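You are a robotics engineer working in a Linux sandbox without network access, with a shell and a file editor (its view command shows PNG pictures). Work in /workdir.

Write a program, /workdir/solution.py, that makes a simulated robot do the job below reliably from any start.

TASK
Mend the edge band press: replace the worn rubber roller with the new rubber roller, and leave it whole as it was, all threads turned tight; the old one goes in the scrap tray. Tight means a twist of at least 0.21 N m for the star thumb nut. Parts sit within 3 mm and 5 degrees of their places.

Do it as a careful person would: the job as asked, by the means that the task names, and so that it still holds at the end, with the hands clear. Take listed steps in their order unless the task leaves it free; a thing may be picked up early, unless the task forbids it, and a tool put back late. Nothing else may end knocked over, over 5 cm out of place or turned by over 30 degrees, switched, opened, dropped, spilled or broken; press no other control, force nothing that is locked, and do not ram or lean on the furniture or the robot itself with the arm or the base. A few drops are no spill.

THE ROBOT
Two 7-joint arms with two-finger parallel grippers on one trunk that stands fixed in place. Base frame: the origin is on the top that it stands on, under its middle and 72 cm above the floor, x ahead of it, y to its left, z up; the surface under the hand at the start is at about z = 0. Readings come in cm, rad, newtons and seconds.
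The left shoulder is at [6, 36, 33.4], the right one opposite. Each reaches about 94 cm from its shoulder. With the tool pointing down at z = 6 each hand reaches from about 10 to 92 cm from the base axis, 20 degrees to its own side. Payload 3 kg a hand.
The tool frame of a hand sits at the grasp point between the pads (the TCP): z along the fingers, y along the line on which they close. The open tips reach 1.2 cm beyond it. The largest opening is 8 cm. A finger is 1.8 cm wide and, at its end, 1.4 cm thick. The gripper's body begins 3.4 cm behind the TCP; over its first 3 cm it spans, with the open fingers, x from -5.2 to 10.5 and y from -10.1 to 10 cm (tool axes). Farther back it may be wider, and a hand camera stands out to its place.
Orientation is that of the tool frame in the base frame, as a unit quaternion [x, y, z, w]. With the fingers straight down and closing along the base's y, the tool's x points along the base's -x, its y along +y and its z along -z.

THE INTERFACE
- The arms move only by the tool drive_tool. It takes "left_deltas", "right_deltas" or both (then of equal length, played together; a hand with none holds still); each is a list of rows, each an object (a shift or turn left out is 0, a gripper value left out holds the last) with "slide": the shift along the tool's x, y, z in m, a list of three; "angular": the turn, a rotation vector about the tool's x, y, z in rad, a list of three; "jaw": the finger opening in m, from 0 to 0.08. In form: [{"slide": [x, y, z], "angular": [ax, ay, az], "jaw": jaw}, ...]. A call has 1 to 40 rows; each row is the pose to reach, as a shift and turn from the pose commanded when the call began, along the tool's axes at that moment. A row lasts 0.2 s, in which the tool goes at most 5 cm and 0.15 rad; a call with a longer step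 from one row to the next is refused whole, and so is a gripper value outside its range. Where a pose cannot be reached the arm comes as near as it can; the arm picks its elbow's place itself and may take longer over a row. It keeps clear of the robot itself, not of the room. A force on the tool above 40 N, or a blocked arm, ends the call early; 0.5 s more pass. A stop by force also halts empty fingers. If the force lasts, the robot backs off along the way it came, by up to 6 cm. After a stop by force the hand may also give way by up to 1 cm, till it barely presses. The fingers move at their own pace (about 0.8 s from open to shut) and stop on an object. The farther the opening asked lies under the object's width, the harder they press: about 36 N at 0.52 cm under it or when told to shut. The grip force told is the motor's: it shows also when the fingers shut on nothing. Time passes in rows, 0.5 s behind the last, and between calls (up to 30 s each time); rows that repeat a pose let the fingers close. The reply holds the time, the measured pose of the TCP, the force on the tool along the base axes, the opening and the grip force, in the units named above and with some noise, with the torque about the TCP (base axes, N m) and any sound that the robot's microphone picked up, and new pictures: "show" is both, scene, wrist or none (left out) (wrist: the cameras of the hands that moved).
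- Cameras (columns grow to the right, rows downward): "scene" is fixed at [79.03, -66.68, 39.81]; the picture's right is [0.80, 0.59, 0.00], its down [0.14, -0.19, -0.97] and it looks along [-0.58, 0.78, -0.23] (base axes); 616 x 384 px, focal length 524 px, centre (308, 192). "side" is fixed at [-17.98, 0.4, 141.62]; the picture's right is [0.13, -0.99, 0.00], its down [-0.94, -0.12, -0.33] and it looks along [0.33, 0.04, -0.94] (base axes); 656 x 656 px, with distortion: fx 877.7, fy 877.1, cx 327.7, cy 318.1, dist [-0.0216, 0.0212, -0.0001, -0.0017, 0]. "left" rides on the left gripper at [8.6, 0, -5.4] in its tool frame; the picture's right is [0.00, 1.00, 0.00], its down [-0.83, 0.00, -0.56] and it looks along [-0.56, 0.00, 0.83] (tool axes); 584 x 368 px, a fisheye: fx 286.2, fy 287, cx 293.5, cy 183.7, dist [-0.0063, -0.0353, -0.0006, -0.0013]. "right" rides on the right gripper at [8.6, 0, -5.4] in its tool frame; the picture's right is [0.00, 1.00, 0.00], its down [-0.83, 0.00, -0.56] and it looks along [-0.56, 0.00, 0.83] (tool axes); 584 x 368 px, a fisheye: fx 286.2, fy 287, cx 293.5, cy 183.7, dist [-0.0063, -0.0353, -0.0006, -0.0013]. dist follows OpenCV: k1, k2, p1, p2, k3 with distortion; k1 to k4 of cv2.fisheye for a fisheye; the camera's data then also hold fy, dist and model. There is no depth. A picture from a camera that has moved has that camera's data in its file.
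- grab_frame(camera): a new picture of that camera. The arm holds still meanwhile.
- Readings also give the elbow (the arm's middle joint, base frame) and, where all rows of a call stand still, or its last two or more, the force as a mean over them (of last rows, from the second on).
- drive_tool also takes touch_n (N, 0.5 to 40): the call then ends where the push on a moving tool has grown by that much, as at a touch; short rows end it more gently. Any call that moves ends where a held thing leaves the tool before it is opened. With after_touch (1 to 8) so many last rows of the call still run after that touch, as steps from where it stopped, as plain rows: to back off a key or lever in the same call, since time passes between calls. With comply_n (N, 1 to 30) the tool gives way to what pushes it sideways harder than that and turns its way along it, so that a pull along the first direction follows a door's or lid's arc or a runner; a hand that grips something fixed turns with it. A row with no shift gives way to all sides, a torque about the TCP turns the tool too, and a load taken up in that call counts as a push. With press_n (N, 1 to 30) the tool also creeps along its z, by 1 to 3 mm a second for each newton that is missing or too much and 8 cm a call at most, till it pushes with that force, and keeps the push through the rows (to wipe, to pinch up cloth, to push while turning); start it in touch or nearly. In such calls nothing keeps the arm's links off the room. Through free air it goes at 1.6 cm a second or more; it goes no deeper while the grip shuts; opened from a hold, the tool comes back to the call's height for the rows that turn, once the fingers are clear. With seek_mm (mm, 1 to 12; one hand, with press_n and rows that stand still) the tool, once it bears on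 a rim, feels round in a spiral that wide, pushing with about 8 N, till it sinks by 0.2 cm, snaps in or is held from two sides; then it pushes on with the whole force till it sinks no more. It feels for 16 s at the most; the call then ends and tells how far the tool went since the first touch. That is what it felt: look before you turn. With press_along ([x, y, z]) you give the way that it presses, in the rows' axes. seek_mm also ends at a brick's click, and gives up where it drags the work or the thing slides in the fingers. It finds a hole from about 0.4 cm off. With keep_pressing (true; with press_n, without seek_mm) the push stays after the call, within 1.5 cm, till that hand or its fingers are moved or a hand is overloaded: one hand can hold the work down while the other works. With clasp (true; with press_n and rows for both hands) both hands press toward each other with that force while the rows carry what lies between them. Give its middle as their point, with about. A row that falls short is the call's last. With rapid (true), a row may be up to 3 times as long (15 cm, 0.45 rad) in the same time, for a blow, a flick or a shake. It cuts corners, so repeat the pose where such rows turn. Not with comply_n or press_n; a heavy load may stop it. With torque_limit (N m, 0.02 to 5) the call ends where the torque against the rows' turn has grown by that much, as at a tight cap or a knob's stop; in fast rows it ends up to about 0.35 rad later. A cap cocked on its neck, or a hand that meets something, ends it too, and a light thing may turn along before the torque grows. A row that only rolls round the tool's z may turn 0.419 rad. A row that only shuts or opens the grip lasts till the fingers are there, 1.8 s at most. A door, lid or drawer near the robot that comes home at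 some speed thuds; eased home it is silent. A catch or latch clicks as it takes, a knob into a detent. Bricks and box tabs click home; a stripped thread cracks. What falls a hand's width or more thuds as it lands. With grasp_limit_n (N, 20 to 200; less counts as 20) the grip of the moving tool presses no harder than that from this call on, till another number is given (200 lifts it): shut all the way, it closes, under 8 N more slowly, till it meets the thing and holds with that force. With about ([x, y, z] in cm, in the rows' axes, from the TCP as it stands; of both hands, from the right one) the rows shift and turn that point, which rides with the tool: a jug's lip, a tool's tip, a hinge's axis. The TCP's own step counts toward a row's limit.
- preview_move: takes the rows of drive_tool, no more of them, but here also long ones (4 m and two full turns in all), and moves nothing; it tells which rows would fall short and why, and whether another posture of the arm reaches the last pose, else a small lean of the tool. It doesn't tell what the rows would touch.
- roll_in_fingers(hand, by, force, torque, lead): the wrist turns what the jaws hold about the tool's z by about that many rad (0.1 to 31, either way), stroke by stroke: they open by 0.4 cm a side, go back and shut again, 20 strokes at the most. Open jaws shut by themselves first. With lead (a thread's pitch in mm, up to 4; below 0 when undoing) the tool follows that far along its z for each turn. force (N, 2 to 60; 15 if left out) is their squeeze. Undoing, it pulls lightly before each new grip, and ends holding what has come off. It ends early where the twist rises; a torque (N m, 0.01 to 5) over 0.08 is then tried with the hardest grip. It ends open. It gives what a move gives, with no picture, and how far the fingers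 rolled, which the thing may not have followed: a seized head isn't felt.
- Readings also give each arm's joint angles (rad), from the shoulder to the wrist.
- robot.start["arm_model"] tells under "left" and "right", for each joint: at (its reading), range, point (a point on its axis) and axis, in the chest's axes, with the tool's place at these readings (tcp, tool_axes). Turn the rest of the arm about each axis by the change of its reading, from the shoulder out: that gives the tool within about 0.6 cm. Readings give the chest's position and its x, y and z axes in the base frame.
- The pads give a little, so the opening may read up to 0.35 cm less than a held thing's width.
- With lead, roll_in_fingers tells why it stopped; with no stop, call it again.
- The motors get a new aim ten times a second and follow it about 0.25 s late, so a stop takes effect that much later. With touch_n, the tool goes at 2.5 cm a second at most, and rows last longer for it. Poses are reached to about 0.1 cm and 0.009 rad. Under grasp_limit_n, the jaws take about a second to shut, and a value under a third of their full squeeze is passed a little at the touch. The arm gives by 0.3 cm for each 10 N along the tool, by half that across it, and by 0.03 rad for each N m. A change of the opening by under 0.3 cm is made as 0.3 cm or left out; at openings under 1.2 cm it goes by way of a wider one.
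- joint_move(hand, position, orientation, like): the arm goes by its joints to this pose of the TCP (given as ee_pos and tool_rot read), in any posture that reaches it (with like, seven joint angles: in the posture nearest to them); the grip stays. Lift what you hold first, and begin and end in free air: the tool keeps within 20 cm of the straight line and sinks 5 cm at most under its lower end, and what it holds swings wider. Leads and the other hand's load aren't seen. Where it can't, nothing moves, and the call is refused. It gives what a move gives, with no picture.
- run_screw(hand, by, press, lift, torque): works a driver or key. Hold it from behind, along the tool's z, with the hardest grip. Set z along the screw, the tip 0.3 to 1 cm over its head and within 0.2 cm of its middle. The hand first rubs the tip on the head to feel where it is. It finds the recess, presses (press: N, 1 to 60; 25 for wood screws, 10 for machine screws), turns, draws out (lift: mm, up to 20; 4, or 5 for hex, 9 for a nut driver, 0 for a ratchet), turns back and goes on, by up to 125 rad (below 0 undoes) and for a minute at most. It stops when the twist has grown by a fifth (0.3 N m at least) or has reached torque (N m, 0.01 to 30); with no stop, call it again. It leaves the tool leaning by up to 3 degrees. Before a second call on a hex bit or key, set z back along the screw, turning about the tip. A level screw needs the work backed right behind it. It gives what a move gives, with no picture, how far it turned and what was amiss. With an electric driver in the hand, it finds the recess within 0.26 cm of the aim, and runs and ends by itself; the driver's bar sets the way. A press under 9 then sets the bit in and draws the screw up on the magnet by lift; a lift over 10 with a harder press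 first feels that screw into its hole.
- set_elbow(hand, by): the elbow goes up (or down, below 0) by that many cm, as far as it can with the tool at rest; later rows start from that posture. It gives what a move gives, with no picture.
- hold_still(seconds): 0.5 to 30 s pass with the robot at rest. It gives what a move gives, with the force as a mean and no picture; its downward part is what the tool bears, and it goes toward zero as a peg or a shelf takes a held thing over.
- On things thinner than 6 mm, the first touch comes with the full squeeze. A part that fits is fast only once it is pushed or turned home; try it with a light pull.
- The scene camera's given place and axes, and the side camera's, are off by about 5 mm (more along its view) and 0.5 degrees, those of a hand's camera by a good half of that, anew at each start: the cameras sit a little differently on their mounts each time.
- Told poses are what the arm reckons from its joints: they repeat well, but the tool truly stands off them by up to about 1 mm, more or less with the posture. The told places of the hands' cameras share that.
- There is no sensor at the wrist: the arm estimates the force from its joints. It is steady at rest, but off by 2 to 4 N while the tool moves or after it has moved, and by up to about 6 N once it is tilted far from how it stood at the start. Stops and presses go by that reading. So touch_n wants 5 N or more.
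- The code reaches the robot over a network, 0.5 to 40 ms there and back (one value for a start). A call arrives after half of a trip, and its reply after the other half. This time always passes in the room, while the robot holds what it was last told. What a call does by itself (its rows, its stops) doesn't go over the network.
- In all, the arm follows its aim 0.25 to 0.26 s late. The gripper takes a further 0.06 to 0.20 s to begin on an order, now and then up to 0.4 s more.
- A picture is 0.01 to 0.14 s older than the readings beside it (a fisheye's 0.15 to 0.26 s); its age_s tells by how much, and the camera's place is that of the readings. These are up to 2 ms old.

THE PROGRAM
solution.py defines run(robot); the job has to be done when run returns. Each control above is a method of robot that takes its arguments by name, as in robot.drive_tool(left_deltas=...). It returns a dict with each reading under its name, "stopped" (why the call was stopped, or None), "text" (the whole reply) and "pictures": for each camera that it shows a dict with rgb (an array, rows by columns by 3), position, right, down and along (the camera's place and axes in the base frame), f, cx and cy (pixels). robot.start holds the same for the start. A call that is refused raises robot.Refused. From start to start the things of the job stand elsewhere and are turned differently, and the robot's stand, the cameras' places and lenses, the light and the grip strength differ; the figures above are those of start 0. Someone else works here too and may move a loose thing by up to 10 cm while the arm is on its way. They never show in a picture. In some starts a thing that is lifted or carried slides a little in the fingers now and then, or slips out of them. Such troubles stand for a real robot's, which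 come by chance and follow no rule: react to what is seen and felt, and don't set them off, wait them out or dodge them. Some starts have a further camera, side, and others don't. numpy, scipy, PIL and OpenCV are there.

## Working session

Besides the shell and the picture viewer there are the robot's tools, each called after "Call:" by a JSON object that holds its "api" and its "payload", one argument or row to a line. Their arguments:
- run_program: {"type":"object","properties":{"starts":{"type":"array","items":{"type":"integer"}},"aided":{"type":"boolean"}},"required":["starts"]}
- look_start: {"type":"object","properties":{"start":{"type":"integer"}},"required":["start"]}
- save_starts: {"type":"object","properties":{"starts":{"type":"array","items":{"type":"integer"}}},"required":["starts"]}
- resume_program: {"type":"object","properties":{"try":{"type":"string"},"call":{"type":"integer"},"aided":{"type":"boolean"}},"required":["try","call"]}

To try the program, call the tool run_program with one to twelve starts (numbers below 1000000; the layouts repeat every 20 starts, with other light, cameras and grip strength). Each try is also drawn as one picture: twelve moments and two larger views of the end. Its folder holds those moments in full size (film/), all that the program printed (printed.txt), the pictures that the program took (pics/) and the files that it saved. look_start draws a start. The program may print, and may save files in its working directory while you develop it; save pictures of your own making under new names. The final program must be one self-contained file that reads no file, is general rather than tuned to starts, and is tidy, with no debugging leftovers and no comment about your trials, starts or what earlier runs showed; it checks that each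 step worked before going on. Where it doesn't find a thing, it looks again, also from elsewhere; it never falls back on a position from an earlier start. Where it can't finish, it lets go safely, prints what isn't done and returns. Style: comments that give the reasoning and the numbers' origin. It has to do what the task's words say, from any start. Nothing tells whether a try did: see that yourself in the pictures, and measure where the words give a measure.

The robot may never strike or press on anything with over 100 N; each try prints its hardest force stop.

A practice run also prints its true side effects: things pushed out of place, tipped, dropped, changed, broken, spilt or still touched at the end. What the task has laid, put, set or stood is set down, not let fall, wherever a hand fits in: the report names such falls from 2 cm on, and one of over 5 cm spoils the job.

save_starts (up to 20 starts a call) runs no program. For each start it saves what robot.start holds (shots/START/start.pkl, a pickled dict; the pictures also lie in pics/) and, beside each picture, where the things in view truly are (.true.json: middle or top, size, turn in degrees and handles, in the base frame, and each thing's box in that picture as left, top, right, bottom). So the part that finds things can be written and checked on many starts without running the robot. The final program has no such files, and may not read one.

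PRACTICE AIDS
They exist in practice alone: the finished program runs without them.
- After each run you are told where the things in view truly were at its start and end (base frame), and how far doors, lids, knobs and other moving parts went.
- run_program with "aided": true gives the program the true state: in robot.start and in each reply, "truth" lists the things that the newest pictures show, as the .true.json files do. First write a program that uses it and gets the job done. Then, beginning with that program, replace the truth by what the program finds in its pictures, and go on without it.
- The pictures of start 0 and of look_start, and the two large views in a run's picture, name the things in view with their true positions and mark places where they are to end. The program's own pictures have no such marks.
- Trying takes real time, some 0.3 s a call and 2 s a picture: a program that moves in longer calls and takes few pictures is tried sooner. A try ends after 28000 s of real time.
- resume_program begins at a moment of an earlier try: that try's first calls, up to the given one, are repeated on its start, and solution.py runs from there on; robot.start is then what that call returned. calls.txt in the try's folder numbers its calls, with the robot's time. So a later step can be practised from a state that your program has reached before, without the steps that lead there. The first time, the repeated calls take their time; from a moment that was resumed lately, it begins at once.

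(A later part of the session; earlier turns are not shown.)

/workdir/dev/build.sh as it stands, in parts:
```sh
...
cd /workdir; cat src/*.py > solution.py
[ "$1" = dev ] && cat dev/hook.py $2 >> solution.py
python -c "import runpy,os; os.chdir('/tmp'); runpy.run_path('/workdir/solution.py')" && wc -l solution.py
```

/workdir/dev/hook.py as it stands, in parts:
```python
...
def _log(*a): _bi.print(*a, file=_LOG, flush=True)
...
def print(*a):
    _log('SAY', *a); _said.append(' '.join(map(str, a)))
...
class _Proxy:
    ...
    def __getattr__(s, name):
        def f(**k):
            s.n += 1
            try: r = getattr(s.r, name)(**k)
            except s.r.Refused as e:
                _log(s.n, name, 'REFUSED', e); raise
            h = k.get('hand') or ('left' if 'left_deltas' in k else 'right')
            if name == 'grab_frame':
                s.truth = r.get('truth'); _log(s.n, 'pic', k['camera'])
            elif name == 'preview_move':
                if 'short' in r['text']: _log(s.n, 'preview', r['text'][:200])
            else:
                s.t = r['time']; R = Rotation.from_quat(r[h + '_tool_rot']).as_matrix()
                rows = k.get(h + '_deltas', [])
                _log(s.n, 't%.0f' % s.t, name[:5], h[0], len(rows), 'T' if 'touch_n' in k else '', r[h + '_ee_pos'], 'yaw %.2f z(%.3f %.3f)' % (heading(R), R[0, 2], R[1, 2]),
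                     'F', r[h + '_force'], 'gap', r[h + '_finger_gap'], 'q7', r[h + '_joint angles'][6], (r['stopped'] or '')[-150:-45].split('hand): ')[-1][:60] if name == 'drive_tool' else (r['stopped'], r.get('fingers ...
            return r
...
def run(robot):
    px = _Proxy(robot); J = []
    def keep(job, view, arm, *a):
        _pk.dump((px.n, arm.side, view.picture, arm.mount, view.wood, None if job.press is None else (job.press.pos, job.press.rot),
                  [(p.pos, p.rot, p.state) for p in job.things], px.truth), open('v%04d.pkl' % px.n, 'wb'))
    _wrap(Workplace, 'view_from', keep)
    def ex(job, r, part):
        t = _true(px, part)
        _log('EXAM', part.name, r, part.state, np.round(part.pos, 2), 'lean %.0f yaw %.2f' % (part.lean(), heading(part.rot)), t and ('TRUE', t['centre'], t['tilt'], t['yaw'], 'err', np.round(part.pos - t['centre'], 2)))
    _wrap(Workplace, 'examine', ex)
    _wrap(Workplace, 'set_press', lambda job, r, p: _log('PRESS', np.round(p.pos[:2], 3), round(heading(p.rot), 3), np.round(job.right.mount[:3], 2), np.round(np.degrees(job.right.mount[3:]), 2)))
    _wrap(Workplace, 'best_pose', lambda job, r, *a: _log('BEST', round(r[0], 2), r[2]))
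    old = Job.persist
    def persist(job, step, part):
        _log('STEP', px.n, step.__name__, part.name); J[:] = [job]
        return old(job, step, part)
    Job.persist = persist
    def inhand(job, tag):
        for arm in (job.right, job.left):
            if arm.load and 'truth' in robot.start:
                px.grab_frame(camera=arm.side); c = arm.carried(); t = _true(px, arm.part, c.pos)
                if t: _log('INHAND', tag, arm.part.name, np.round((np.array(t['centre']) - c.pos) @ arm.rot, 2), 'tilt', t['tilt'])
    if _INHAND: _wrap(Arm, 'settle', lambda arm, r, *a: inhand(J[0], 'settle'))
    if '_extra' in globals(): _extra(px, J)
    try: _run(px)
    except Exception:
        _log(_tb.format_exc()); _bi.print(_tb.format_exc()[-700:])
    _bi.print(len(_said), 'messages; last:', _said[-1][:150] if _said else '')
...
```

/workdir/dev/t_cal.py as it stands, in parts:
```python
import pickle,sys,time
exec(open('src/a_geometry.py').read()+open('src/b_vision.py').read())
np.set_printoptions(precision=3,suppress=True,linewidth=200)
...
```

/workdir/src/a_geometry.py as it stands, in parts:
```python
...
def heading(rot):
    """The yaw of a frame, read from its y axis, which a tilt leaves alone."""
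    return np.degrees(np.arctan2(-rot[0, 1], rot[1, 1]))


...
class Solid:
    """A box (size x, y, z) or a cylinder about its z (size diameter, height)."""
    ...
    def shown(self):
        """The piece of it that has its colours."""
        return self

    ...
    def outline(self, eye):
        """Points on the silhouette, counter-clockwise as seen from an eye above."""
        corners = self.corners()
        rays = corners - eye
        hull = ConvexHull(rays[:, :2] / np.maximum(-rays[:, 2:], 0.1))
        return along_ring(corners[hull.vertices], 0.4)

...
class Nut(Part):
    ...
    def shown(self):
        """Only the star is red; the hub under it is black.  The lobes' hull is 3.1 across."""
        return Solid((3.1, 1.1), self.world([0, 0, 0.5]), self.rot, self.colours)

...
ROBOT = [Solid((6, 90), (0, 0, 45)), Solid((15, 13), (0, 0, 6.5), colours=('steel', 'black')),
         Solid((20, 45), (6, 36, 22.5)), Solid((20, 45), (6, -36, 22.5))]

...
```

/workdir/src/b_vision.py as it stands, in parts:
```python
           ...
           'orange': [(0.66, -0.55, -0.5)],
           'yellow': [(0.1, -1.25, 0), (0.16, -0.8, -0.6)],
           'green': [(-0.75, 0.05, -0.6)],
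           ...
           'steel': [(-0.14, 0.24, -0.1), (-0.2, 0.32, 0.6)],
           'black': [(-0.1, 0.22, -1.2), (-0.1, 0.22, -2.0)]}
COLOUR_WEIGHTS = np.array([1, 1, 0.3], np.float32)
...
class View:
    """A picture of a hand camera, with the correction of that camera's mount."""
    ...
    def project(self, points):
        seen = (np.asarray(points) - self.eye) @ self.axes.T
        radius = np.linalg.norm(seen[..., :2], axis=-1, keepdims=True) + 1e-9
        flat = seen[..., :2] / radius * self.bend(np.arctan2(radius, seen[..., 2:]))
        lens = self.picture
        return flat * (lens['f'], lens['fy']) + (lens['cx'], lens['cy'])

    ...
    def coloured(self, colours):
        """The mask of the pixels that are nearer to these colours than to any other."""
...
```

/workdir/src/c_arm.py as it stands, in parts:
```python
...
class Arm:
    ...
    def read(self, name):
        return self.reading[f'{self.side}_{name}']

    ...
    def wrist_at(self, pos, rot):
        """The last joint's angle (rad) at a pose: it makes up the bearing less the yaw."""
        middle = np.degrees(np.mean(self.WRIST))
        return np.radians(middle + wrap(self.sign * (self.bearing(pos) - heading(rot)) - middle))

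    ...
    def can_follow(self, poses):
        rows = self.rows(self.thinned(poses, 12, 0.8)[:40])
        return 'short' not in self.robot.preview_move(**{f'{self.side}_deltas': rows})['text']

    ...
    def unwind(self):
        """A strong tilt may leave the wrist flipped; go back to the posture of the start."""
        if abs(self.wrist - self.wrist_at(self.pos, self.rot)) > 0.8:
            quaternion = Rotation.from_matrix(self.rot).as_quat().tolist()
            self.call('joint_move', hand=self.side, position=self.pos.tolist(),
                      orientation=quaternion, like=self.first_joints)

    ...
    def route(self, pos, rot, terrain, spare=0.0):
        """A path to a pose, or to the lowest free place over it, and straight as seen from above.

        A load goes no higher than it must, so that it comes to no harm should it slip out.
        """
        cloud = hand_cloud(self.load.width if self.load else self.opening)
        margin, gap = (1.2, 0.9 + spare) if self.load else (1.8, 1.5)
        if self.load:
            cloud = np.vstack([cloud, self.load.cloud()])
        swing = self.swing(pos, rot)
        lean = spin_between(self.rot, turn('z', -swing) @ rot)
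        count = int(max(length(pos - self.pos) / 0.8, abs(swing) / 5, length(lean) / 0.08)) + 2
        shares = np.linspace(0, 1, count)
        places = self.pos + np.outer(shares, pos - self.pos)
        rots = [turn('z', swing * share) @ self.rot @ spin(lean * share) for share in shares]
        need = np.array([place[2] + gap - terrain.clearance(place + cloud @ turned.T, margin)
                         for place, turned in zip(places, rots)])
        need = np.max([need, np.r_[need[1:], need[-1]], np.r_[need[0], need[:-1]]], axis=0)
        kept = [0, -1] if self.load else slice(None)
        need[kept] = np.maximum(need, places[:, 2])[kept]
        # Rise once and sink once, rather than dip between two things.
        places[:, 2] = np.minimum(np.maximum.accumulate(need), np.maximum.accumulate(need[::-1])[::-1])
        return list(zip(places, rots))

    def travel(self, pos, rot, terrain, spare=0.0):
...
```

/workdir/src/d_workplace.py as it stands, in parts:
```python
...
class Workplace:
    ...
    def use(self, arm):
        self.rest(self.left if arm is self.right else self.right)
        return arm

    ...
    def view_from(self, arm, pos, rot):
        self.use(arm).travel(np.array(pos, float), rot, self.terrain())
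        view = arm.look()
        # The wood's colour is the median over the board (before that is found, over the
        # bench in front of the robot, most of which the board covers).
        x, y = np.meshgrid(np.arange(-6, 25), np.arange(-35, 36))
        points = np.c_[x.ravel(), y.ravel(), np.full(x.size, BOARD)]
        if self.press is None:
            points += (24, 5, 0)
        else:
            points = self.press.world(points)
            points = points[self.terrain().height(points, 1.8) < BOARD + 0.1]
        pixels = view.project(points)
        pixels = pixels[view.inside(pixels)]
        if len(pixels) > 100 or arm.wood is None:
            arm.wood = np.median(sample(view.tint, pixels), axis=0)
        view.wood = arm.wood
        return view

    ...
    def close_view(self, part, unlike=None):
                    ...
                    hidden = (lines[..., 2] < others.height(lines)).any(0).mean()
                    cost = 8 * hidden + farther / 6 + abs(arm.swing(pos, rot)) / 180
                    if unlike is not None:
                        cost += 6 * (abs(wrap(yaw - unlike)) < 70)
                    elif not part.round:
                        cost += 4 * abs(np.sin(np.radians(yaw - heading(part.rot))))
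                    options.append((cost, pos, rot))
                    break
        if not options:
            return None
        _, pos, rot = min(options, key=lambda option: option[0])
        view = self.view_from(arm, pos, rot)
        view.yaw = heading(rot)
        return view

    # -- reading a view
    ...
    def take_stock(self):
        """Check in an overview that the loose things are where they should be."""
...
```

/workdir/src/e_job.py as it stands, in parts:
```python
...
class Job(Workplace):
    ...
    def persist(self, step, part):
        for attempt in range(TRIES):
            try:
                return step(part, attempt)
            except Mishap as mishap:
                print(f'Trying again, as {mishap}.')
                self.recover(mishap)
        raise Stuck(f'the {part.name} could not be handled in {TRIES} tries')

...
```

View /workdir/runs/012_start0/film.png

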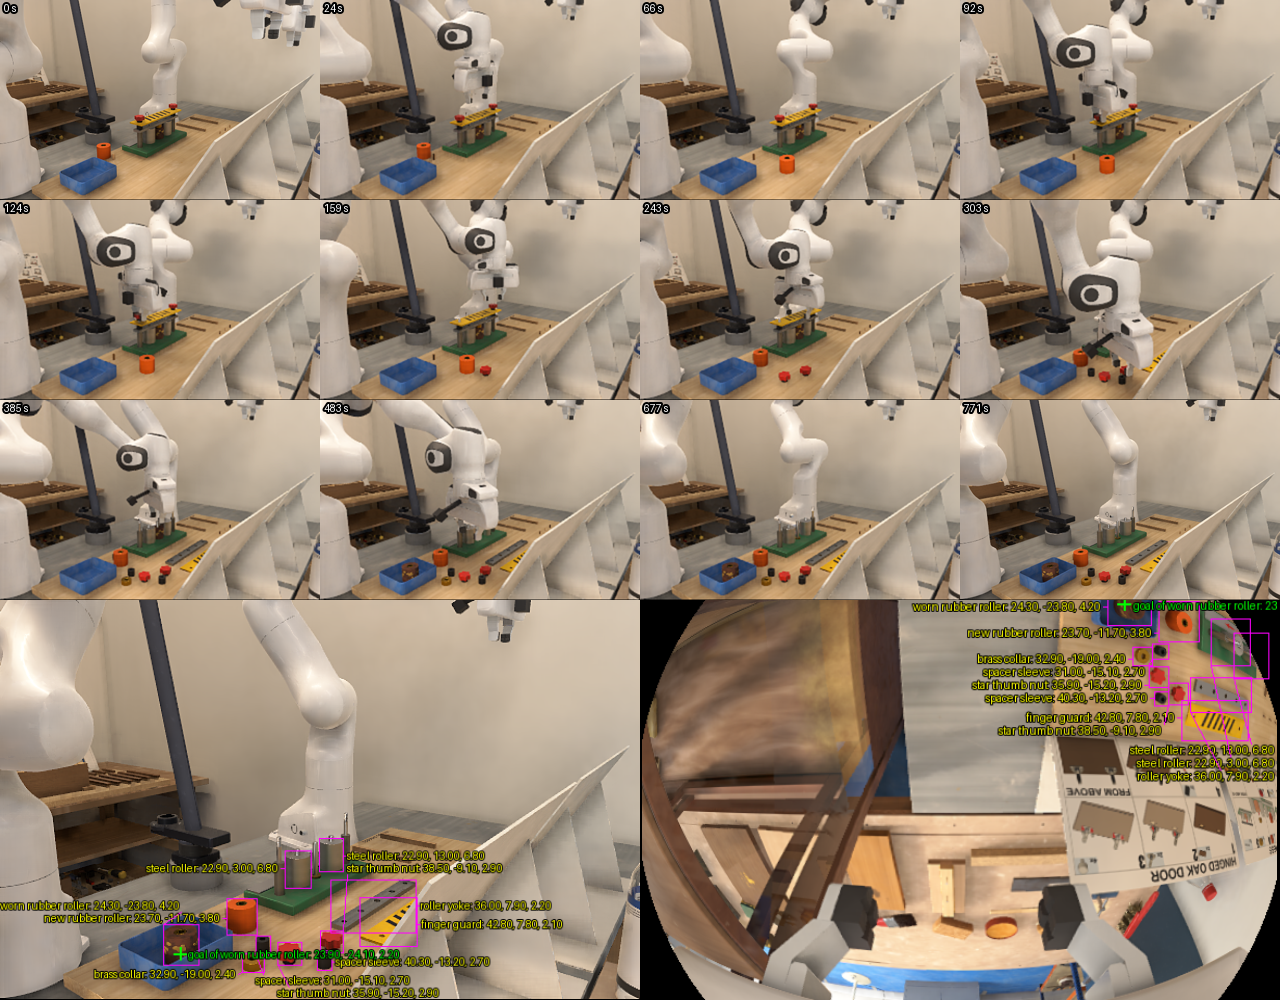

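```bash
cd /workdir/runs/012_start0 && awk '/^STEP 149/{f=1} f' log.txt | cut -c1-170 | head -70
```

```text
STEP 149 scrap worn roller
150 t350 drive r 19  [38.05, -52.03, 47.92] yaw -0.11 z(0.002 0.002) F [-0.7, 0.1, 0.8] gap 4.02 q7 -0.644  
151 t358 drive l 30  [24.26, -24.58, 14.51] yaw -0.23 z(0.002 0.006) F [0.5, -0.7, -1.7] gap 7.37 q7 1.703  
152 pic left
153 t364 drive l 23  [24.09, -24.66, 43.4] yaw -90.49 z(-0.004 -0.007) F [1.5, 0.2, -2.1] gap 7.37 q7 0.07  
154 pic left
BEST 0.96 level
EXAM scrap tray True level [ 24.13 -24.11   3.55] lean 0 yaw 0.49 ('TRUE', [23.9, -24.0, 3.6], 0, -90.0, 'err', array([ 0.23, -0.11, -0.05]))
155 t371 drive l 28  [37.84, 52.02, 48.04] yaw -0.00 z(0.006 0.000) F [1.4, -0.3, -1.0] gap 7.37 q7 0.534  
156 t378 joint l 0  [37.87, 52.01, 48.04] yaw 0.23 z(0.002 -0.002) F [2.0, 1.0, -1.6] gap 7.37 q7 -0.469 (None, None) 
158 t379 drive r 2  [38.06, -52.0, 48.0] yaw -0.11 z(0.002 -0.000) F [1.9, -1.6, -0.1] gap 5.91 q7 -0.644  
159 t385 drive r 26  [22.76, 7.83, 12.13] yaw 60.00 z(-0.002 -0.001) F [0.8, 0.4, 1.2] gap 5.91 q7 -0.553  
160 t387 drive r 8 T [22.99, 7.9, 8.27] yaw 60.00 z(-0.001 -0.003) F [-1.2, -1.1, 1.9] gap 5.91 q7 -0.588  
161 t388 drive r 2 T [23.01, 7.92, 7.83] yaw 60.00 z(0.000 0.000) F [-0.2, -1.6, 2.5] gap 5.91 q7 -0.595  
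162 t389 drive r 2 T [22.92, 7.86, 7.68] yaw 60.00 z(0.000 0.000) F [0.9, 0.6, 2.3] gap 5.91 q7 -0.599  
163 t390 drive r 2  [22.89, 7.88, 7.67] yaw 60.00 z(-0.001 0.002) F [0.9, 0.8, 2.8] gap 4.37 q7 -0.599  
164 t394 drive r 16 T [22.92, 7.79, 14.53] yaw 60.10 z(-0.002 -0.001) F [0.8, -0.3, -0.5] gap 4.37 q7 -0.492  
166 t400 drive r 27  [40.79, -18.15, 6.04] yaw 59.59 z(0.003 0.006) F [0.3, -0.4, 0.0] gap 4.37 q7 -1.389  
167 t402 drive r 5 T [40.81, -18.16, 5.24] yaw 59.59 z(0.001 0.005) F [-0.5, -1.1, 2.6] gap 4.37 q7 -1.415 the force on the tool changed by as much as was asked; the c 
168 t403 drive r 2  [40.81, -18.17, 5.24] yaw 59.59 z(0.001 0.005) F [0.0, -1.3, 2.3] gap 5.89 q7 -1.415  
169 t404 drive r 4  [40.81, -18.22, 8.55] yaw 59.59 z(0.001 0.005) F [1.1, 0.1, 1.3] gap 5.89 q7 -1.309  
170 t409 drive r 19  [38.19, -52.0, 48.0] yaw 0.46 z(0.004 0.000) F [-1.2, 1.2, 1.7] gap 5.89 q7 -0.855  
171 t416 drive l 30  [24.31, -24.06, 14.46] yaw 0.23 z(0.002 0.000) F [0.3, 0.7, -0.9] gap 7.37 q7 1.456  
172 pic left
EXAM scrap tray True level [ 24.22 -23.86   3.55] lean 0 yaw 0.17 ('TRUE', [23.9, -24.0, 3.6], 0, -90.0, 'err', array([ 0.32,  0.14, -0.05]))
173 t424 drive l 30  [37.76, 52.04, 48.13] yaw 0.23 z(-0.002 -0.000) F [0.7, -0.7, -1.2] gap 7.37 q7 -0.091  
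174 t428 drive r 18  [41.65, -18.11, 13.41] yaw -0.23 z(-0.002 -0.002) F [0.5, 0.0, 0.7] gap 5.89 q7 -0.347  
175 pic right
EXAM worn roller True level [ 40.9  -18.18   3.8 ] lean 0 yaw 2.06 ('TRUE', [40.9, -18.1, 3.8], 0, -90.0, 'err', array([-0.  , -0.08, -0.  ]))
176 t432 drive r 18  [38.21, -52.09, 47.95] yaw -0.11 z(0.000 0.002) F [1.3, 0.5, 0.9] gap 5.89 q7 -0.845  
178 t433 drive l 2  [37.76, 52.01, 48.12] yaw 0.23 z(-0.004 -0.000) F [0.0, -1.1, -1.2] gap 7.37 q7 -0.091  
179 t440 drive l 29  [41.01, -18.17, 8.44] yaw -90.16 z(0.004 0.004) F [1.4, -0.3, -0.7] gap 7.37 q7 -0.597  
180 t441 drive l 6 T [40.93, -18.15, 5.83] yaw -90.16 z(-0.003 -0.003) F [1.5, -0.2, -0.3] gap 7.37 q7 -0.604  
181 t442 drive l 2 T [40.89, -18.18, 5.54] yaw -89.51 z(-0.003 -0.003) F [-0.4, -0.9, -0.7] gap 7.37 q7 -0.595  
182 t443 drive l 3 T [40.86, -18.19, 5.14] yaw -90.16 z(0.003 0.003) F [1.0, -0.3, -1.0] gap 7.37 q7 -0.593  
183 t445 drive l 2  [40.87, -18.19, 5.15] yaw -90.16 z(0.003 0.003) F [1.2, -0.8, -0.4] gap 4.37 q7 -0.593  
184 t446 drive l 2 T [40.87, -18.2, 5.73] yaw -90.16 z(0.004 0.001) F [0.7, -0.6, -2.1] gap 4.37 q7 -0.593  
186 t450 drive l 16  [24.21, -23.88, 7.44] yaw -140.23 z(0.003 0.003) F [-0.1, -0.7, -1.4] gap 4.37 q7 -1.068  
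187 t450 drive l 2  [24.22, -23.85, 6.73] yaw -139.65 z(0.003 0.003) F [1.1, 0.8, -2.0] gap 4.37 q7 -1.058  
188 t452 drive l 6 T [24.28, -23.96, 5.51] yaw -139.76 z(0.002 0.001) F [0.2, 0.7, -1.1] gap 4.37 q7 -1.056 the force on the tool changed by as much as was asked; the c 
189 t454 drive l 2  [24.21, -23.9, 5.51] yaw -139.76 z(0.002 0.001) F [0.4, 1.3, -2.2] gap 5.78 q7 -1.056  
190 t455 drive l 4  [24.25, -23.85, 9.01] yaw -139.76 z(0.002 0.001) F [1.4, -0.4, -1.7] gap 5.78 q7 -1.063  
191 t457 drive l 7  [23.98, -23.84, 14.48] yaw -180.00 z(-0.002 -0.002) F [0.0, -0.8, -2.4] gap 5.78 q7 -1.716  
192 pic left
193 t459 drive l 20  [24.1, -23.77, 16.28] yaw 149.87 z(0.000 -0.000) F [1.0, -0.4, -1.4] gap 5.78 q7 -2.218  
SAY Trying again, as the left hand fell short of its aim.
194 t460 drive l 2  [24.02, -23.82, 16.38] yaw 149.87 z(0.000 -0.000) F [0.1, -0.9, -0.7] gap 5.78 q7 -2.215  
195 t467 drive l 30  [37.88, 52.02, 48.1] yaw -0.11 z(-0.002 -0.002) F [0.8, -0.9, -1.4] gap 5.78 q7 -0.391  
196 t471 drive r 19  [31.89, -2.14, 35.95] yaw 0.14 z(-0.424 -0.002) F [0.9, 0.5, 0.7] gap 5.89 q7 0.056  
197 pic right
198 t474 drive r 11  [41.49, -13.27, 11.9] yaw -0.00 z(0.000 0.002) F [-0.5, -1.1, 2.2] gap 5.89 q7 -0.269  
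199 pic right
200 t478 drive r 12  [40.65, -12.0, 11.9] yaw 75.05 z(-0.003 -0.002) F [2.3, -0.8, 0.8] gap 5.89 q7 -1.478  
201 pic right
BEST 0.87 askew
EXAM spacer sleeve True askew [ 40.51 -13.09   2.71] lean 36 yaw -108.29 ('TRUE', [40.3, -13.2, 2.7], 0, -61.0, 'err', array([0.21, 0.11, 0.01]))
202 t483 drive r 4  [33.13, -9.43, 13.45] yaw 74.73 z(0.002 0.001) F [0.1, 0.7, 1.7] gap 5.89 q7 -1.312  
203 pic right
204 t488 drive r 20  [37.99, -52.01, 48.03] yaw 0.23 z(0.004 0.002) F [-0.2, -0.2, 0.1] gap 5.89 q7 -0.843  
205 t493 drive l 26  [25.03, -11.8, 13.17] yaw 0.23 z(0.002 0.004) F [-0.1, 0.2, -2.2] gap 5.78 q7 0.768  
206 pic left
207 t497 drive l 12  [24.06, -12.71, 13.48] yaw -75.05 z(-0.000 0.003) F [0.0, 0.2, -1.7] gap 5.78 q7 -0.374  
208 pic left
BEST 0.99 level
EXAM new roller True level [ 23.89 -11.75   3.8 ] lean 0 yaw -0.39 ('TRUE', [23.7, -11.7, 3.8], 0, 118.0, 'err', array([ 0.19, -0.05, -0.  ]))
209 t503 drive l 12  [24.37, -22.36, 14.38] yaw -9.98 z(0.002 -0.002) F [-0.7, -0.7, -0.6] gap 5.78 q7 0.826  
SAY Trying again, as the left hand fell short of its aim.
210 t504 drive l 2  [24.37, -22.36, 14.4] yaw -10.10 z(0.002 -0.002) F [-0.7, -0.5, -0.6] gap 5.78 q7 0.822  
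211 t511 drive l 29  [38.11, 52.06, 47.92] yaw 0.00 z(-0.004 -0.004) F [-0.3, -0.8, -1.8] gap 5.78 q7 0.4  
212 t517 joint l 0  [38.12, 52.03, 47.94] yaw 0.12 z(-0.006 -0.006) F [1.1, 0.3, -1.7] gap 5.78 q7 -0.476 (None, None) 
```

```bash
cd /workdir/runs/012_start0 && head -62 log.txt | cut -c1-150; cat printed.txt | head -5 | cut -c1-300
```

```text
1 t3 drive l 12  [37.96, 51.94, 48.01] yaw 0.11 z(0.000 0.000) F [1.0, -1.7, -0.7] gap 7.99 q7 -0.309  
2 t6 drive r 13  [32.97, -2.0, 36.01] yaw -0.14 z(-0.420 0.002) F [0.9, -1.6, -0.9] gap 7.99 q7 0.653  
3 pic right
PRESS [23.066  7.634] 0.27 [0. 0. 0.] [0. 0. 0.]
4 t8 drive r 6  [26.1, 0.62, 25.0] yaw 0.34 z(-0.002 0.004) F [1.2, -0.4, 0.6] gap 7.99 q7 0.902  
5 pic right
6 t10 drive r 6  [23.05, 13.64, 18.95] yaw 0.23 z(-0.004 -0.006) F [1.0, -0.2, 2.0] gap 7.99 q7 1.349  
7 pic right
8 t13 drive r 14  [23.05, 7.6, 18.43] yaw 90.32 z(0.003 0.000) F [0.0, 0.7, 1.1] gap 7.99 q7 -0.368  
9 pic right
10 t17 drive r 14  [23.01, 12.66, 19.04] yaw -179.77 z(-0.000 0.002) F [1.1, 0.0, -0.7] gap 7.99 q7 -1.777  
11 pic right
12 t18 drive r 5  [22.13, 1.59, 21.01] yaw -179.89 z(-0.000 0.004) F [-0.1, 1.8, -0.2] gap 7.99 q7 -2.211  
13 pic right
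PRESS [22.973  7.876] -0.243 [ 0.15  0.02 -0.17] [ 0.11  0.09 -0.2 ]
14 t24 drive r 26  [22.9, 7.92, 19.0] yaw -0.23 z(-0.000 -0.008) F [-1.0, -1.1, -0.9] gap 7.99 q7 0.796  
15 pic right
STEP 15 stand_new_roller new roller
16 t30 drive r 24  [38.24, -52.08, 47.79] yaw 0.11 z(-0.000 0.004) F [-0.6, -0.4, 2.0] gap 7.99 q7 -0.396  
17 t36 drive l 27  [16.75, -11.44, 13.43] yaw 0.11 z(-0.000 0.002) F [0.7, -0.6, -2.0] gap 7.99 q7 0.958  
18 pic left
19 t40 drive l 12  [16.15, -12.52, 13.48] yaw -75.21 z(-0.001 -0.004) F [2.0, 0.1, -2.0] gap 7.99 q7 -0.222  
20 pic left
BEST 0.98 level
EXAM new roller True level [ 15.86 -11.33   3.8 ] lean 0 yaw -2.30 ('TRUE', [15.7, -11.3, 3.8], 0, 124.0, 'err', array([ 0.16, -0.03, -0.  ]))
22 t44 drive l 2  [16.15, -12.51, 13.46] yaw -75.21 z(-0.001 -0.004) F [1.9, 0.0, -2.0] gap 7.4 q7 -0.222  
23 t45 drive l 4  [15.86, -11.23, 8.54] yaw -90.00 z(0.000 0.003) F [0.6, -0.8, -2.7] gap 7.4 q7 -0.562  
24 t47 drive l 6 T [15.86, -11.41, 5.85] yaw -90.00 z(0.000 0.003) F [0.6, 0.3, -1.0] gap 7.4 q7 -0.656  
25 t48 drive l 2 T [15.81, -11.32, 5.48] yaw -89.84 z(-0.000 0.003) F [-0.2, -0.5, -2.1] gap 7.4 q7 -0.681  
26 t49 drive l 2 T [15.95, -11.34, 5.17] yaw -90.00 z(0.006 -0.006) F [0.3, -0.5, -1.7] gap 7.4 q7 -0.693  
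27 t50 drive l 2  [15.94, -11.34, 5.18] yaw -90.00 z(0.004 -0.007) F [1.1, -0.7, -2.0] gap 4.37 q7 -0.695  
28 t51 drive l 2 T [15.92, -11.29, 5.73] yaw -90.00 z(0.003 -0.006) F [1.0, 0.5, -1.9] gap 4.37 q7 -0.681  
30 t56 drive l 18  [32.92, -10.27, 6.1] yaw -90.00 z(0.003 -0.006) F [0.5, -0.3, -3.2] gap 4.37 q7 -1.007  
31 t57 drive l 5 T [32.89, -10.3, 5.2] yaw -90.00 z(-0.003 -0.011) F [0.9, 1.1, -0.2] gap 4.37 q7 -1.03 the force on the tool changed by as much as wa
32 t58 drive l 2  [32.89, -10.3, 5.19] yaw -90.00 z(-0.003 -0.011) F [1.5, 0.5, -0.8] gap 7.37 q7 -1.03  
33 t60 drive l 4  [32.83, -10.22, 8.58] yaw -90.00 z(-0.003 -0.011) F [0.7, -0.8, -1.4] gap 7.37 q7 -0.981  
34 t66 drive l 26  [38.14, 51.82, 48.21] yaw -0.23 z(0.002 0.004) F [0.6, 0.1, -1.3] gap 7.37 q7 0.225  
35 t70 drive r 20  [33.83, -10.29, 13.44] yaw 0.00 z(-0.002 -0.004) F [0.3, 1.6, 1.8] gap 7.99 q7 0.614  
36 pic right
EXAM new roller True level [ 32.86 -10.37   3.8 ] lean 0 yaw 0.04 ('TRUE', [32.8, -10.3, 3.8], 0, 124.0, 'err', array([ 0.06, -0.07, -0.  ]))
STEP 36 take_off star nut
38 t72 drive r 2  [33.84, -10.3, 13.43] yaw 0.00 z(-0.002 -0.004) F [0.3, 1.8, 1.8] gap 4.51 q7 0.614  
39 t74 drive r 8  [22.92, -1.91, 17.29] yaw -41.22 z(0.003 0.001) F [0.3, 0.0, 1.5] gap 4.51 q7 1.449  
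40 t76 drive r 5 T [22.97, -1.91, 14.84] yaw -41.11 z(0.003 0.001) F [-0.4, 0.3, 1.5] gap 4.51 q7 1.494  
41 t77 drive r 2 T [22.91, -1.95, 14.45] yaw -41.69 z(0.002 -0.001) F [0.1, -0.4, 3.2] gap 4.51 q7 1.513  
42 t78 drive r 2 T [22.92, -1.94, 14.22] yaw -41.11 z(0.003 0.001) F [0.8, 0.1, 0.8] gap 4.51 q7 1.513  
43 t79 drive r 2  [22.98, -1.88, 14.27] yaw -41.33 z(-0.001 0.003) F [4.0, 1.2, 2.4] gap 3.05 q7 1.511  
44 t84 drive r 18  [22.82, -1.92, 14.37] yaw -121.02 z(-0.003 -0.002) F [-4.6, 1.2, 5.7] gap 3.13 q7 -3.138  
45 t92 drive r 30  [22.85, -1.95, 14.45] yaw -107.98 z(-0.000 -0.003) F [-2.8, 1.8, 5.8] gap 3.05 q7 -3.349  
46 t100 drive r 30  [22.87, -1.9, 14.53] yaw -106.51 z(-0.001 0.002) F [-1.6, 2.5, 2.4] gap 3.05 q7 -3.374  
47 t108 drive r 30  [22.84, -1.92, 14.62] yaw -106.83 z(-0.003 -0.002) F [1.1, -1.6, 4.5] gap 3.05 q7 -3.356  
48 t116 drive r 30  [22.87, -1.92, 14.73] yaw -105.85 z(-0.004 -0.001) F [-1.0, -4.1, 5.8] gap 3.05 q7 -3.37  
49 t124 drive r 30  [22.87, -1.87, 14.85] yaw -105.85 z(-0.002 0.003) F [-0.8, 3.3, 5.0] gap 3.05 q7 -3.368  
50 t132 drive r 30  [22.84, -1.91, 14.91] yaw -106.01 z(-0.003 0.000) F [-0.3, 2.9, 3.7] gap 3.05 q7 -3.363  
51 t139 drive r 30  [22.88, -1.94, 14.97] yaw -105.37 z(-0.005 0.004) F [-0.8, 0.0, 3.9] gap 3.08 q7 -3.381  
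52 t141 drive r 7 T [22.89, -1.98, 15.84] yaw -105.85 z(-0.007 0.002) F [-0.3, 2.1, -0.1] gap 3.08 q7 -3.379  
53 t142 drive r 2 T [22.9, -1.96, 16.42] yaw -105.85 z(-0.007 0.002) F [-0.7, -0.5, -1.5] gap 3.08 q7 -3.381  
55 t146 drive r 18  [38.48, -9.18, 4.44] yaw -139.87 z(0.008 -0.004) F [-1.4, 0.1, 1.5] gap 3.08 q7 -3.133  
56 t148 drive r 5 T [38.48, -9.14, 3.51] yaw -139.87 z(0.008 -0.004) F [-0.2, 0.6, 1.4] gap 3.08 q7 -3.131 the force on the tool changed by as much as
57 t149 drive r 2  [38.48, -9.14, 3.51] yaw -139.87 z(0.008 -0.004) F [-0.4, 0.3, 1.3] gap 4.67 q7 -3.131  
58 t150 drive r 4  [38.42, -9.16, 6.68] yaw -139.87 z(0.008 -0.004) F [0.1, 0.3, -1.6] gap 4.67 q7 -3.126  
STEP 58 take_off star nut
11 messages; last: Stopped, as the worn roller could not be handled in 10 tries.  Not done: worn roller put in the scrap tray, new roller put on, brass collar put on, yo
```

```bash
cd /workdir/runs/012_start0 && ls | head -30; grep -E "^(192|193|194|209) " calls.txt | cut -c1-600; sed -n 190,196p calls.txt | cut -c1-400; grep -c . log.txt; grep preview log.txt | head
```

```text
calls.txt
film
film.png
log.txt
pics
printed.txt
solution.py
v0003.pkl
v0005.pkl
v0007.pkl
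v0009.pkl
v0011.pkl
v0013.pkl
v0015.pkl
v0018.pkl
v0020.pkl
v0036.pkl
v0152.pkl
v0154.pkl
v0172.pkl
v0175.pkl
v0192.pkl
v0197.pkl
v0199.pkl
v0201.pkl
v0203.pkl
v0206.pkl
v0208.pkl
v0214.pkl
v0217.pkl
192 456.9 s grab_frame
193 459.0 s drive_tool
194 460.0 s drive_tool
209 503.3 s drive_tool
190 454.8 s drive_tool
191 456.9 s drive_tool
192 456.9 s grab_frame
193 459.0 s drive_tool
194 460.0 s drive_tool
195 466.6 s drive_tool
196 471.0 s drive_tool
306
```

```bash
cd /workdir && cat > dev/rp.py <<'EOF'
"""Offline replay helpers: load saved views into a Job."""
import pickle, sys, glob, types, numpy as np, cv2
src = ''.join(open(f).read() for f in sorted(glob.glob('/workdir/src/*.py')))
S = types.ModuleType('S'); exec(compile(src, 'S', 'exec'), S.__dict__)
class Fake:
    start = pickle.load(open('/workdir/shots/0/start.pkl', 'rb'))
def load(path, job=None):
    n, side, pic, mount, wood, press, things, truth = pickle.load(open(path, 'rb'))
    if job is None:
        job = S.Job(Fake())
        if press: job.press = S.Solid((0, 0), *press)
        for p, (pos, rot, st) in zip(job.things, things): p.pos, p.rot, p.state = pos, rot, st
    v = S.View(pic, mount); v.wood = wood; v.truth = truth; v.side = side
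    return job, v
PAL = dict(wood=(200,170,120), red=(255,0,0), orange=(255,130,0), yellow=(255,255,0), green=(0,170,0), blue=(0,0,255), brown=(110,50,20), steel=(200,200,220), black=(0,0,0))
def classes(v):
    out = np.zeros(v.rgb.shape, np.uint8)
    for k in S.COLOURS: out[v.coloured((k,))] = PAL.get(k, (255, 0, 255))
    return out
def draw(v, img, part, col=(0,255,0), s=1, o=(0, 0)):
    px = (v.project(part.shown().outline(v.eye)) - o + 0.5) * s
    cv2.polylines(img, [np.rint(px).astype(np.int32)], True, col, 1)
def crop(v, img, pos, r=45, s=3):
    c = np.rint(v.project(pos)).astype(int); pad = cv2.copyMakeBorder(img.astype(np.uint8), 300, 300, 300, 300, 0)
    return cv2.resize(pad[c[1]-r+300:c[1]+r+300, c[0]-r+300:c[0]+r+300], None, fx=s, fy=s, interpolation=cv2.INTER_NEAREST), c - r
def save(rows, name='/workdir/pics/t.png'):
    w = max(sum(i.shape[1] for i in r) for r in rows)
    im = np.vstack([np.pad(np.hstack(r), ((0, 0), (0, w - sum(i.shape[1] for i in r)), (0, 0))) for r in rows])
    cv2.imwrite(name, im[..., ::-1].astype(np.uint8))
EOF
cat > /tmp/a.py <<'EOF'
import sys; sys.path.insert(0,'/workdir/dev')
from rp import *
rows=[]
for n in (197,199,201):
    j,v=load('/workdir/runs/012_start0/v%04d.pkl'%n)
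    rows.append([v.rgb[:260],classes(v)[:260]])
save(rows)
EOF
python /tmp/a.py
python - <<'EOF'
import json,glob,numpy as np
for s in range(20):
    fs=glob.glob(f'/workdir/shots/{s}/pics/*.true.json'); T={}
    for f in fs:
        d=json.load(open(f)); d=d if isinstance(d,list) else d.get('things',d)
        for t in d: T[t['name']]=t
    o=[]
    for k in ('finger guard','scrap tray','new rubber roller'):
        t=T.get(k)
        if t: c=t.get('centre') or t.get('top'); o.append(f"{k[:6]} {c} y{t.get('yaw')} dR={np.hypot(c[0]-6,c[1]+36):.0f} dL={np.hypot(c[0]-6,c[1]-36):.0f}")
    print(s,' | '.join(o))
EOF
```

```text
0 finger [22.9, 8.0, 12.3] y-90.0 dR=47 dL=33 | new ru [15.7, -11.3, 3.8] y124.0 dR=27 dL=48
1 finger [22.9, 18.0, 12.3] y-90.0 dR=57 dL=25 | new ru [19.9, -1.0, 3.8] y-90.0 dR=38 dL=40
2 finger [27.9, 13.0, 12.3] y-90.0 dR=54 dL=32 | new ru [19.8, -5.6, 3.8] y-106.0 dR=33 dL=44
3 finger [22.9, 18.0, 12.3] y-90.0 dR=57 dL=25 | new ru [22.9, -3.7, 3.8] y96.0 dR=36 dL=43
4 finger [27.9, 8.0, 12.3] y-90.0 dR=49 dL=36 | new ru [32.5, -12.5, 3.8] y-171.0 dR=35 dL=55
5 finger [27.9, 13.0, 12.3] y-90.0 dR=54 dL=32 | scrap  [28.9, -19.0, 3.6] y-90.0 dR=29 dL=60 | new ru [20.7, -8.2, 3.8] y-132.0 dR=31 dL=47
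6 finger [22.9, 18.0, 12.3] y-90.0 dR=57 dL=25 | scrap  [27.2, -7.4, 3.6] y51.0 dR=36 dL=48 | new ru [15.1, 1.4, 3.8] y167.0 dR=38 dL=36
7 finger [27.9, 3.0, 12.3] y-90.0 dR=45 dL=40 | scrap  [29.9, -21.3, 3.6] y6.0 dR=28 dL=62 | new ru [15.2, -18.4, 2.2] y94.0 dR=20 dL=55
8 finger [27.9, 13.0, 12.3] y-90.0 dR=54 dL=32 | new ru [26.1, -8.3, 3.8] y-45.0 dR=34 dL=49
9 finger [22.9, 18.0, 12.3] y-90.0 dR=57 dL=25 | new ru [27.5, -2.9, 3.8] y-19.0 dR=39 dL=44
10 finger [27.9, 13.0, 12.3] y-90.0 dR=54 dL=32 | scrap  [28.9, -19.0, 3.6] y-90.0 dR=29 dL=60 | new ru [22.8, -9.0, 3.8] y-108.0 dR=32 dL=48
11 finger [27.9, 13.0, 12.3] y-90.0 dR=54 dL=32 | new ru [29.9, -4.7, 3.8] y-95.0 dR=39 dL=47
12 finger [27.9, 13.0, 12.3] y-90.0 dR=54 dL=32 | new ru [33.3, -4.7, 3.8] y143.0 dR=42 dL=49
13 finger [27.9, 23.0, 12.3] y-90.0 dR=63 dL=25 | scrap  [28.9, -9.0, 3.6] y-90.0 dR=35 dL=50 | new ru [37.1, 18.8, 3.8] y-66.0 dR=63 dL=36
14 finger [27.9, 13.0, 12.3] y-90.0 dR=54 dL=32 | new ru [28.2, -3.7, 3.8] y-73.0 dR=39 dL=45
15 finger [27.9, 13.0, 12.3] y-90.0 dR=54 dL=32 | new ru [36.3, -3.7, 3.8] y-101.0 dR=44 dL=50
16 finger [27.9, 13.0, 12.3] y-90.0 dR=54 dL=32 | new ru [30.6, -5.4, 3.8] y41.0 dR=39 dL=48
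17 finger [27.9, 3.0, 12.3] y-90.0 dR=45 dL=40 | new ru [34.1, -18.3, 3.8] y-110.0 dR=33 dL=61
18 finger [27.9, 13.0, 12.3] y-90.0 dR=54 dL=32 | new ru [27.8, -3.2, 3.8] y88.0 dR=39 dL=45
19 finger [27.9, 13.0, 12.3] y-90.0 dR=54 dL=32 | new ru [15.9, -12.2, 2.1] y-92.0 dR=26 dL=49
```

View /workdir/pics/t.png

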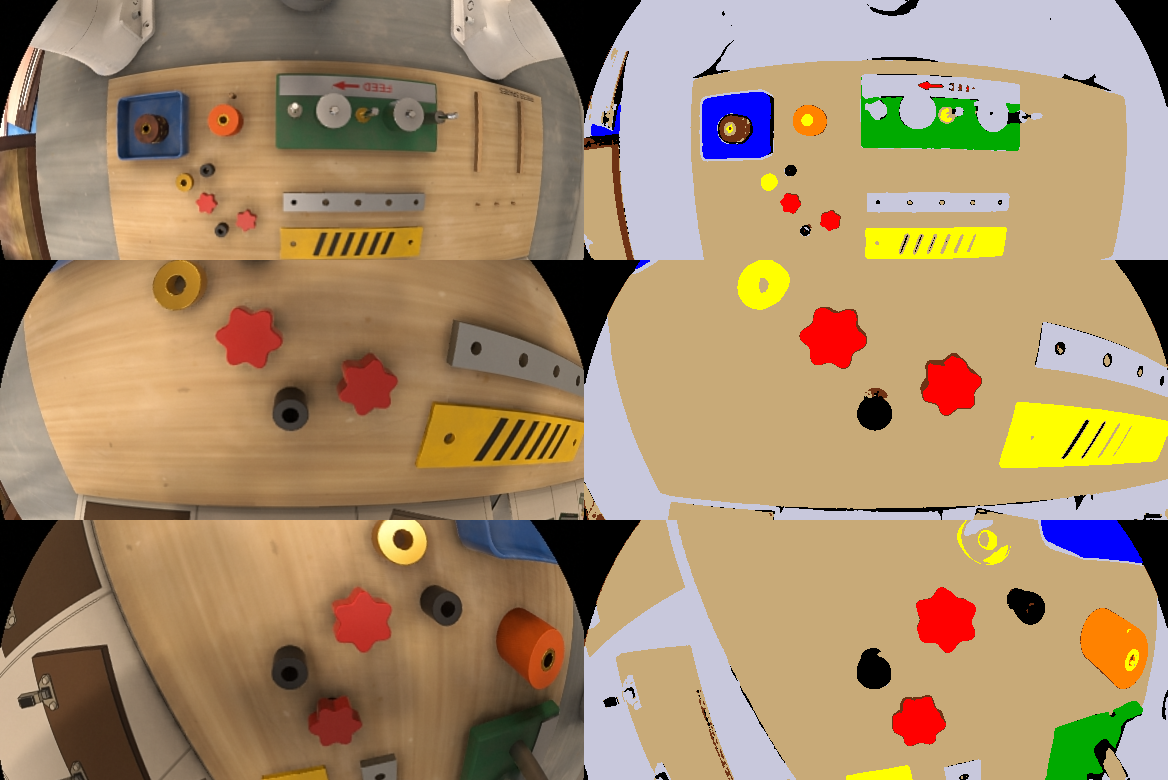

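```bash
cd /workdir && cat > /tmp/a.py <<'EOF'
import sys; sys.path.insert(0,'/workdir/dev')
from rp import *
import matplotlib; matplotlib.use('Agg'); import matplotlib.pyplot as plt
EOF
python /tmp/a.py 2>&1 | tail -1; python -c "import sklearn; print(sklearn.__version__)" 2>&1 | tail -1; nproc; python - <<'EOF'
import sys; sys.path.insert(0,'/workdir/dev')
from rp import *
j,v=load('/workdir/runs/012_start0/v0199.pkl')
np.set_printoptions(precision=2,suppress=True,linewidth=200)
print(v.wood)
for r in range(120,176,3): print(r,(v.tint[r,290]-v.wood), v.rgb[r,290])
print([ (t['name'],t.get('centre'),t.get('size'),t.get('tilt'),t.get('yaw')) for t in v.truth][:3]); print(v.truth[3].keys())
EOF
```

```text
ModuleNotFoundError: No module named 'matplotlib'
ModuleNotFoundError: No module named 'sklearn'
2
[ 0.23 -0.37  5.07]
120 [ 0.06 -0.06 -0.64] [107.  78.  49.]
123 [ 0.05 -0.03 -0.66] [106.  78.  51.]
126 [ 0.05 -0.02 -0.97] [77. 57. 37.]
129 [ 0.1  -0.07 -1.86] [30. 21. 13.]
132 [ 0.05 -0.02 -1.73] [33. 24. 15.]
135 [ 0.03 -0.02 -1.64] [36. 27. 16.]
138 [ 0.02  0.09 -1.59] [35. 25. 17.]
141 [-0.14  0.27 -0.97] [63. 57. 52.]
144 [-0.14  0.26 -0.95] [64. 57. 51.]
147 [-0.15  0.29 -1.19] [52. 48. 44.]
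150 [-0.05  0.12 -3.02] [4. 3. 1.]
153 [-0.02  0.15 -2.88] [8. 6. 4.]
156 [ 0.    0.1  -3.01] [6. 4. 2.]
159 [ 0.02  0.11 -3.23] [4. 2. 1.]
162 [-0.12  0.26 -1.71] [25. 22. 19.]
165 [-0.15  0.28 -0.9 ] [67. 61. 56.]
168 [-0.14  0.26 -0.93] [65. 59. 53.]
171 [-0.04  0.1  -0.4 ] [135. 111.  86.]
174 [ 0.    0.01 -0.28] [149. 117.  81.]
[('steel roller', [22.9, 13.0, 6.8], [4.4, 4.2, 5.2], 0, -90.0), ('steel roller', [22.9, 3.0, 6.8], [4.4, 4.2, 5.2], 0, -90.0), ('new rubber roller', [23.7, -11.7, 3.8], [4.4, 4.4, 4.0], 0, 118.0)]
dict_keys(['name', 'centre', 'size', 'yaw', 'tilt', 'foot_top_z'])
```

```bash
cd /workdir && python - <<'EOF'
import sys; sys.path.insert(0,'/workdir/dev')
from rp import *
j,v=load('/workdir/runs/012_start0/v0201.pkl')
np.set_printoptions(precision=2,suppress=True,linewidth=200)
print(v.wood)
for c in range(368,434,3): print(c,(v.tint[8,c]-v.wood), v.rgb[8,c], '   ', (v.tint[30,c]-v.wood), v.rgb[30,c])
EOF
```

```text
[ 0.25 -0.38  4.74]
368 [-0.01  0.01  0.17] [169. 132.  90.]     [-0.01  0.01  0.15] [166. 129.  88.]
371 [ 0.03 -0.03  0.04] [154. 115.  76.]     [0.01 0.02 0.05] [152. 116.  80.]
374 [ 0.18 -0.36 -0.2 ] [138.  87.  38.]     [ 0.05 -0.03 -0.05] [142. 105.  70.]
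377 [ 0.18 -0.61 -0.16] [143.  90.  30.]     [ 0.16 -0.29 -0.22] [134.  87.  42.]
380 [-0.14 -0.03  0.65] [252. 225. 150.]     [ 0.15 -0.67 -0.16] [130.  80.  18.]
383 [-0.24  0.08  0.81] [255. 254. 188.]     [-0.14 -0.23  0.68] [255. 231. 126.]
386 [-0.24  0.07  0.81] [254. 252. 184.]     [-0.15 -0.25  0.71] [253. 229. 120.]
389 [-0.24  0.06  0.81] [255. 254. 183.]     [-0.15 -0.26  0.71] [253. 229. 120.]
392 [-0.24  0.05  0.81] [255. 253. 182.]     [-0.14 -0.27  0.7 ] [254. 227. 118.]
395 [-0.24  0.05  0.81] [255. 254. 183.]     [-0.13 -0.3   0.69] [252. 223. 111.]
398 [-0.21  0.02  0.74] [255. 247. 174.]     [-0.12 -0.3   0.68] [253. 223. 111.]
401 [-0.18 -0.03  0.64] [255. 237. 163.]     [-0.09 -0.31  0.57] [253. 217. 113.]
404 [-0.19 -0.05  0.69] [255. 242. 161.]     [-0.05 -0.39  0.37] [217. 181.  89.]
407 [-0.23 -0.04  0.79] [255. 250. 163.]     [-0.05 -0.4   0.48] [239. 199.  96.]
410 [-0.22 -0.07  0.79] [254. 247. 157.]     [-0.06 -0.43  0.61] [254. 209.  91.]
413 [-0.21 -0.1   0.78] [255. 245. 150.]     [-0.04 -0.48  0.6 ] [252. 205.  84.]
416 [-0.2  -0.15  0.76] [255. 243. 142.]     [-0.03 -0.51  0.58] [252. 201.  80.]
419 [-0.18 -0.19  0.75] [255. 238. 133.]     [-0.01 -0.54  0.56] [251. 197.  76.]
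422 [-0.1  -0.22  0.47] [223. 192. 108.]     [-0.01 -0.53  0.56] [251. 197.  76.]
425 [ 0.05 -0.06 -0.03] [147. 108.  71.]     [ 0.04 -0.44  0.14] [158. 114.  41.]
428 [0.03 0.   0.  ] [148. 111.  75.]     [ 0.05 -0.04 -0.14] [131.  96.  63.]
431 [-0.    0.01  0.08] [156. 121.  83.]     [ 0.04 -0.02 -0.08] [136. 101.  67.]
```

```bash
cd /workdir && python - <<'EOF'
import re
def sub(f,a,b):
    s=open(f).read(); assert s.count(a)==1,(f,a,s.count(a)); open(f,'w').write(s.replace(a,b))
sub('src/b_vision.py',"'yellow': [(0.1, -1.25, 0), (0.16, -0.8, -0.6)],","'yellow': [(0.1, -1.25, 0), (0.16, -0.8, -0.6), (-0.1, -0.4, 0.6), (-0.24, 0, 0.7)],")
sub('src/b_vision.py',"'black': [(-0.1, 0.22, -1.2), (-0.1, 0.22, -2.0)]}","'black': [(-0.1, 0.22, -1.2), (-0.1, 0.22, -2.0), (0.04, -0.02, -1.8)]}")
sub('src/c_arm.py',"""        need = np.max([need, np.r_[need[1:], need[-1]], np.r_[need[0], need[:-1]]], axis=0)
""","""        end = np.r_[pos[:2], max(pos[2], need[-1])]
        need = np.max([need, np.r_[need[1:], need[-1]], np.r_[need[0], need[:-1]]], axis=0)
""")
sub('src/c_arm.py',"        return list(zip(places, rots))\n","        return [*zip(places, rots), (end, rot)]\n")
sub('src/c_arm.py',"self.wrist_at(self.pos, self.rot)) > 0.8:","self.wrist_at(self.pos, self.rot)) > 0.4:")
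sub('src/d_workplace.py',"""        if not options:
            return None
        _, pos, rot = min(options, key=lambda option: option[0])
        view = self.view_from(arm, pos, rot)
        view.yaw = heading(rot)
        return view
""","""        self.use(arm)
        for _, pos, rot in sorted(options, key=lambda option: option[0]):
            if arm.can_follow(arm.route(pos, rot, everything)):
                view = self.view_from(arm, pos, rot)
                view.yaw = heading(rot)
                return view
        return None
""")
sub('src/a_geometry.py',"Solid((20, 45), (6, 36, 22.5)), Solid((20, 45), (6, -36, 22.5))]","Solid((23, 45), (6, 36, 22.5)), Solid((23, 45), (6, -36, 22.5))]")
sub('src/e_job.py',"""            try:
                return step(part, attempt)""","""            try:
                if not attempt and part is not self.new:
                    self.take_stock()
                return step(part, attempt)""")
sub('dev/hook.py',"            h = k.get('hand')","            s.text = r['text']\n            h = k.get('hand')")
sub('dev/hook.py',"""    old = Job.persist
    def persist(job, step, part):
        _log('STEP', px.n, step.__name__, part.name); J[:] = [job]
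""","""    old = Job.persist; oldr = Job.recover
    def recover(job, m):
        if 'short' in str(m) or 'stopped' in str(m): _log('TEXT', px.text[:900].replace('\\n', ' | '))
        return oldr(job, m)
    Job.recover = recover
    def persist(job, step, part):
        _log('STEP', px.n, 't%.0f' % px.t, step.__name__, part.name); J[:] = [job]
""")
EOF
dev/build.sh dev
```

```text
1608 solution.py
```

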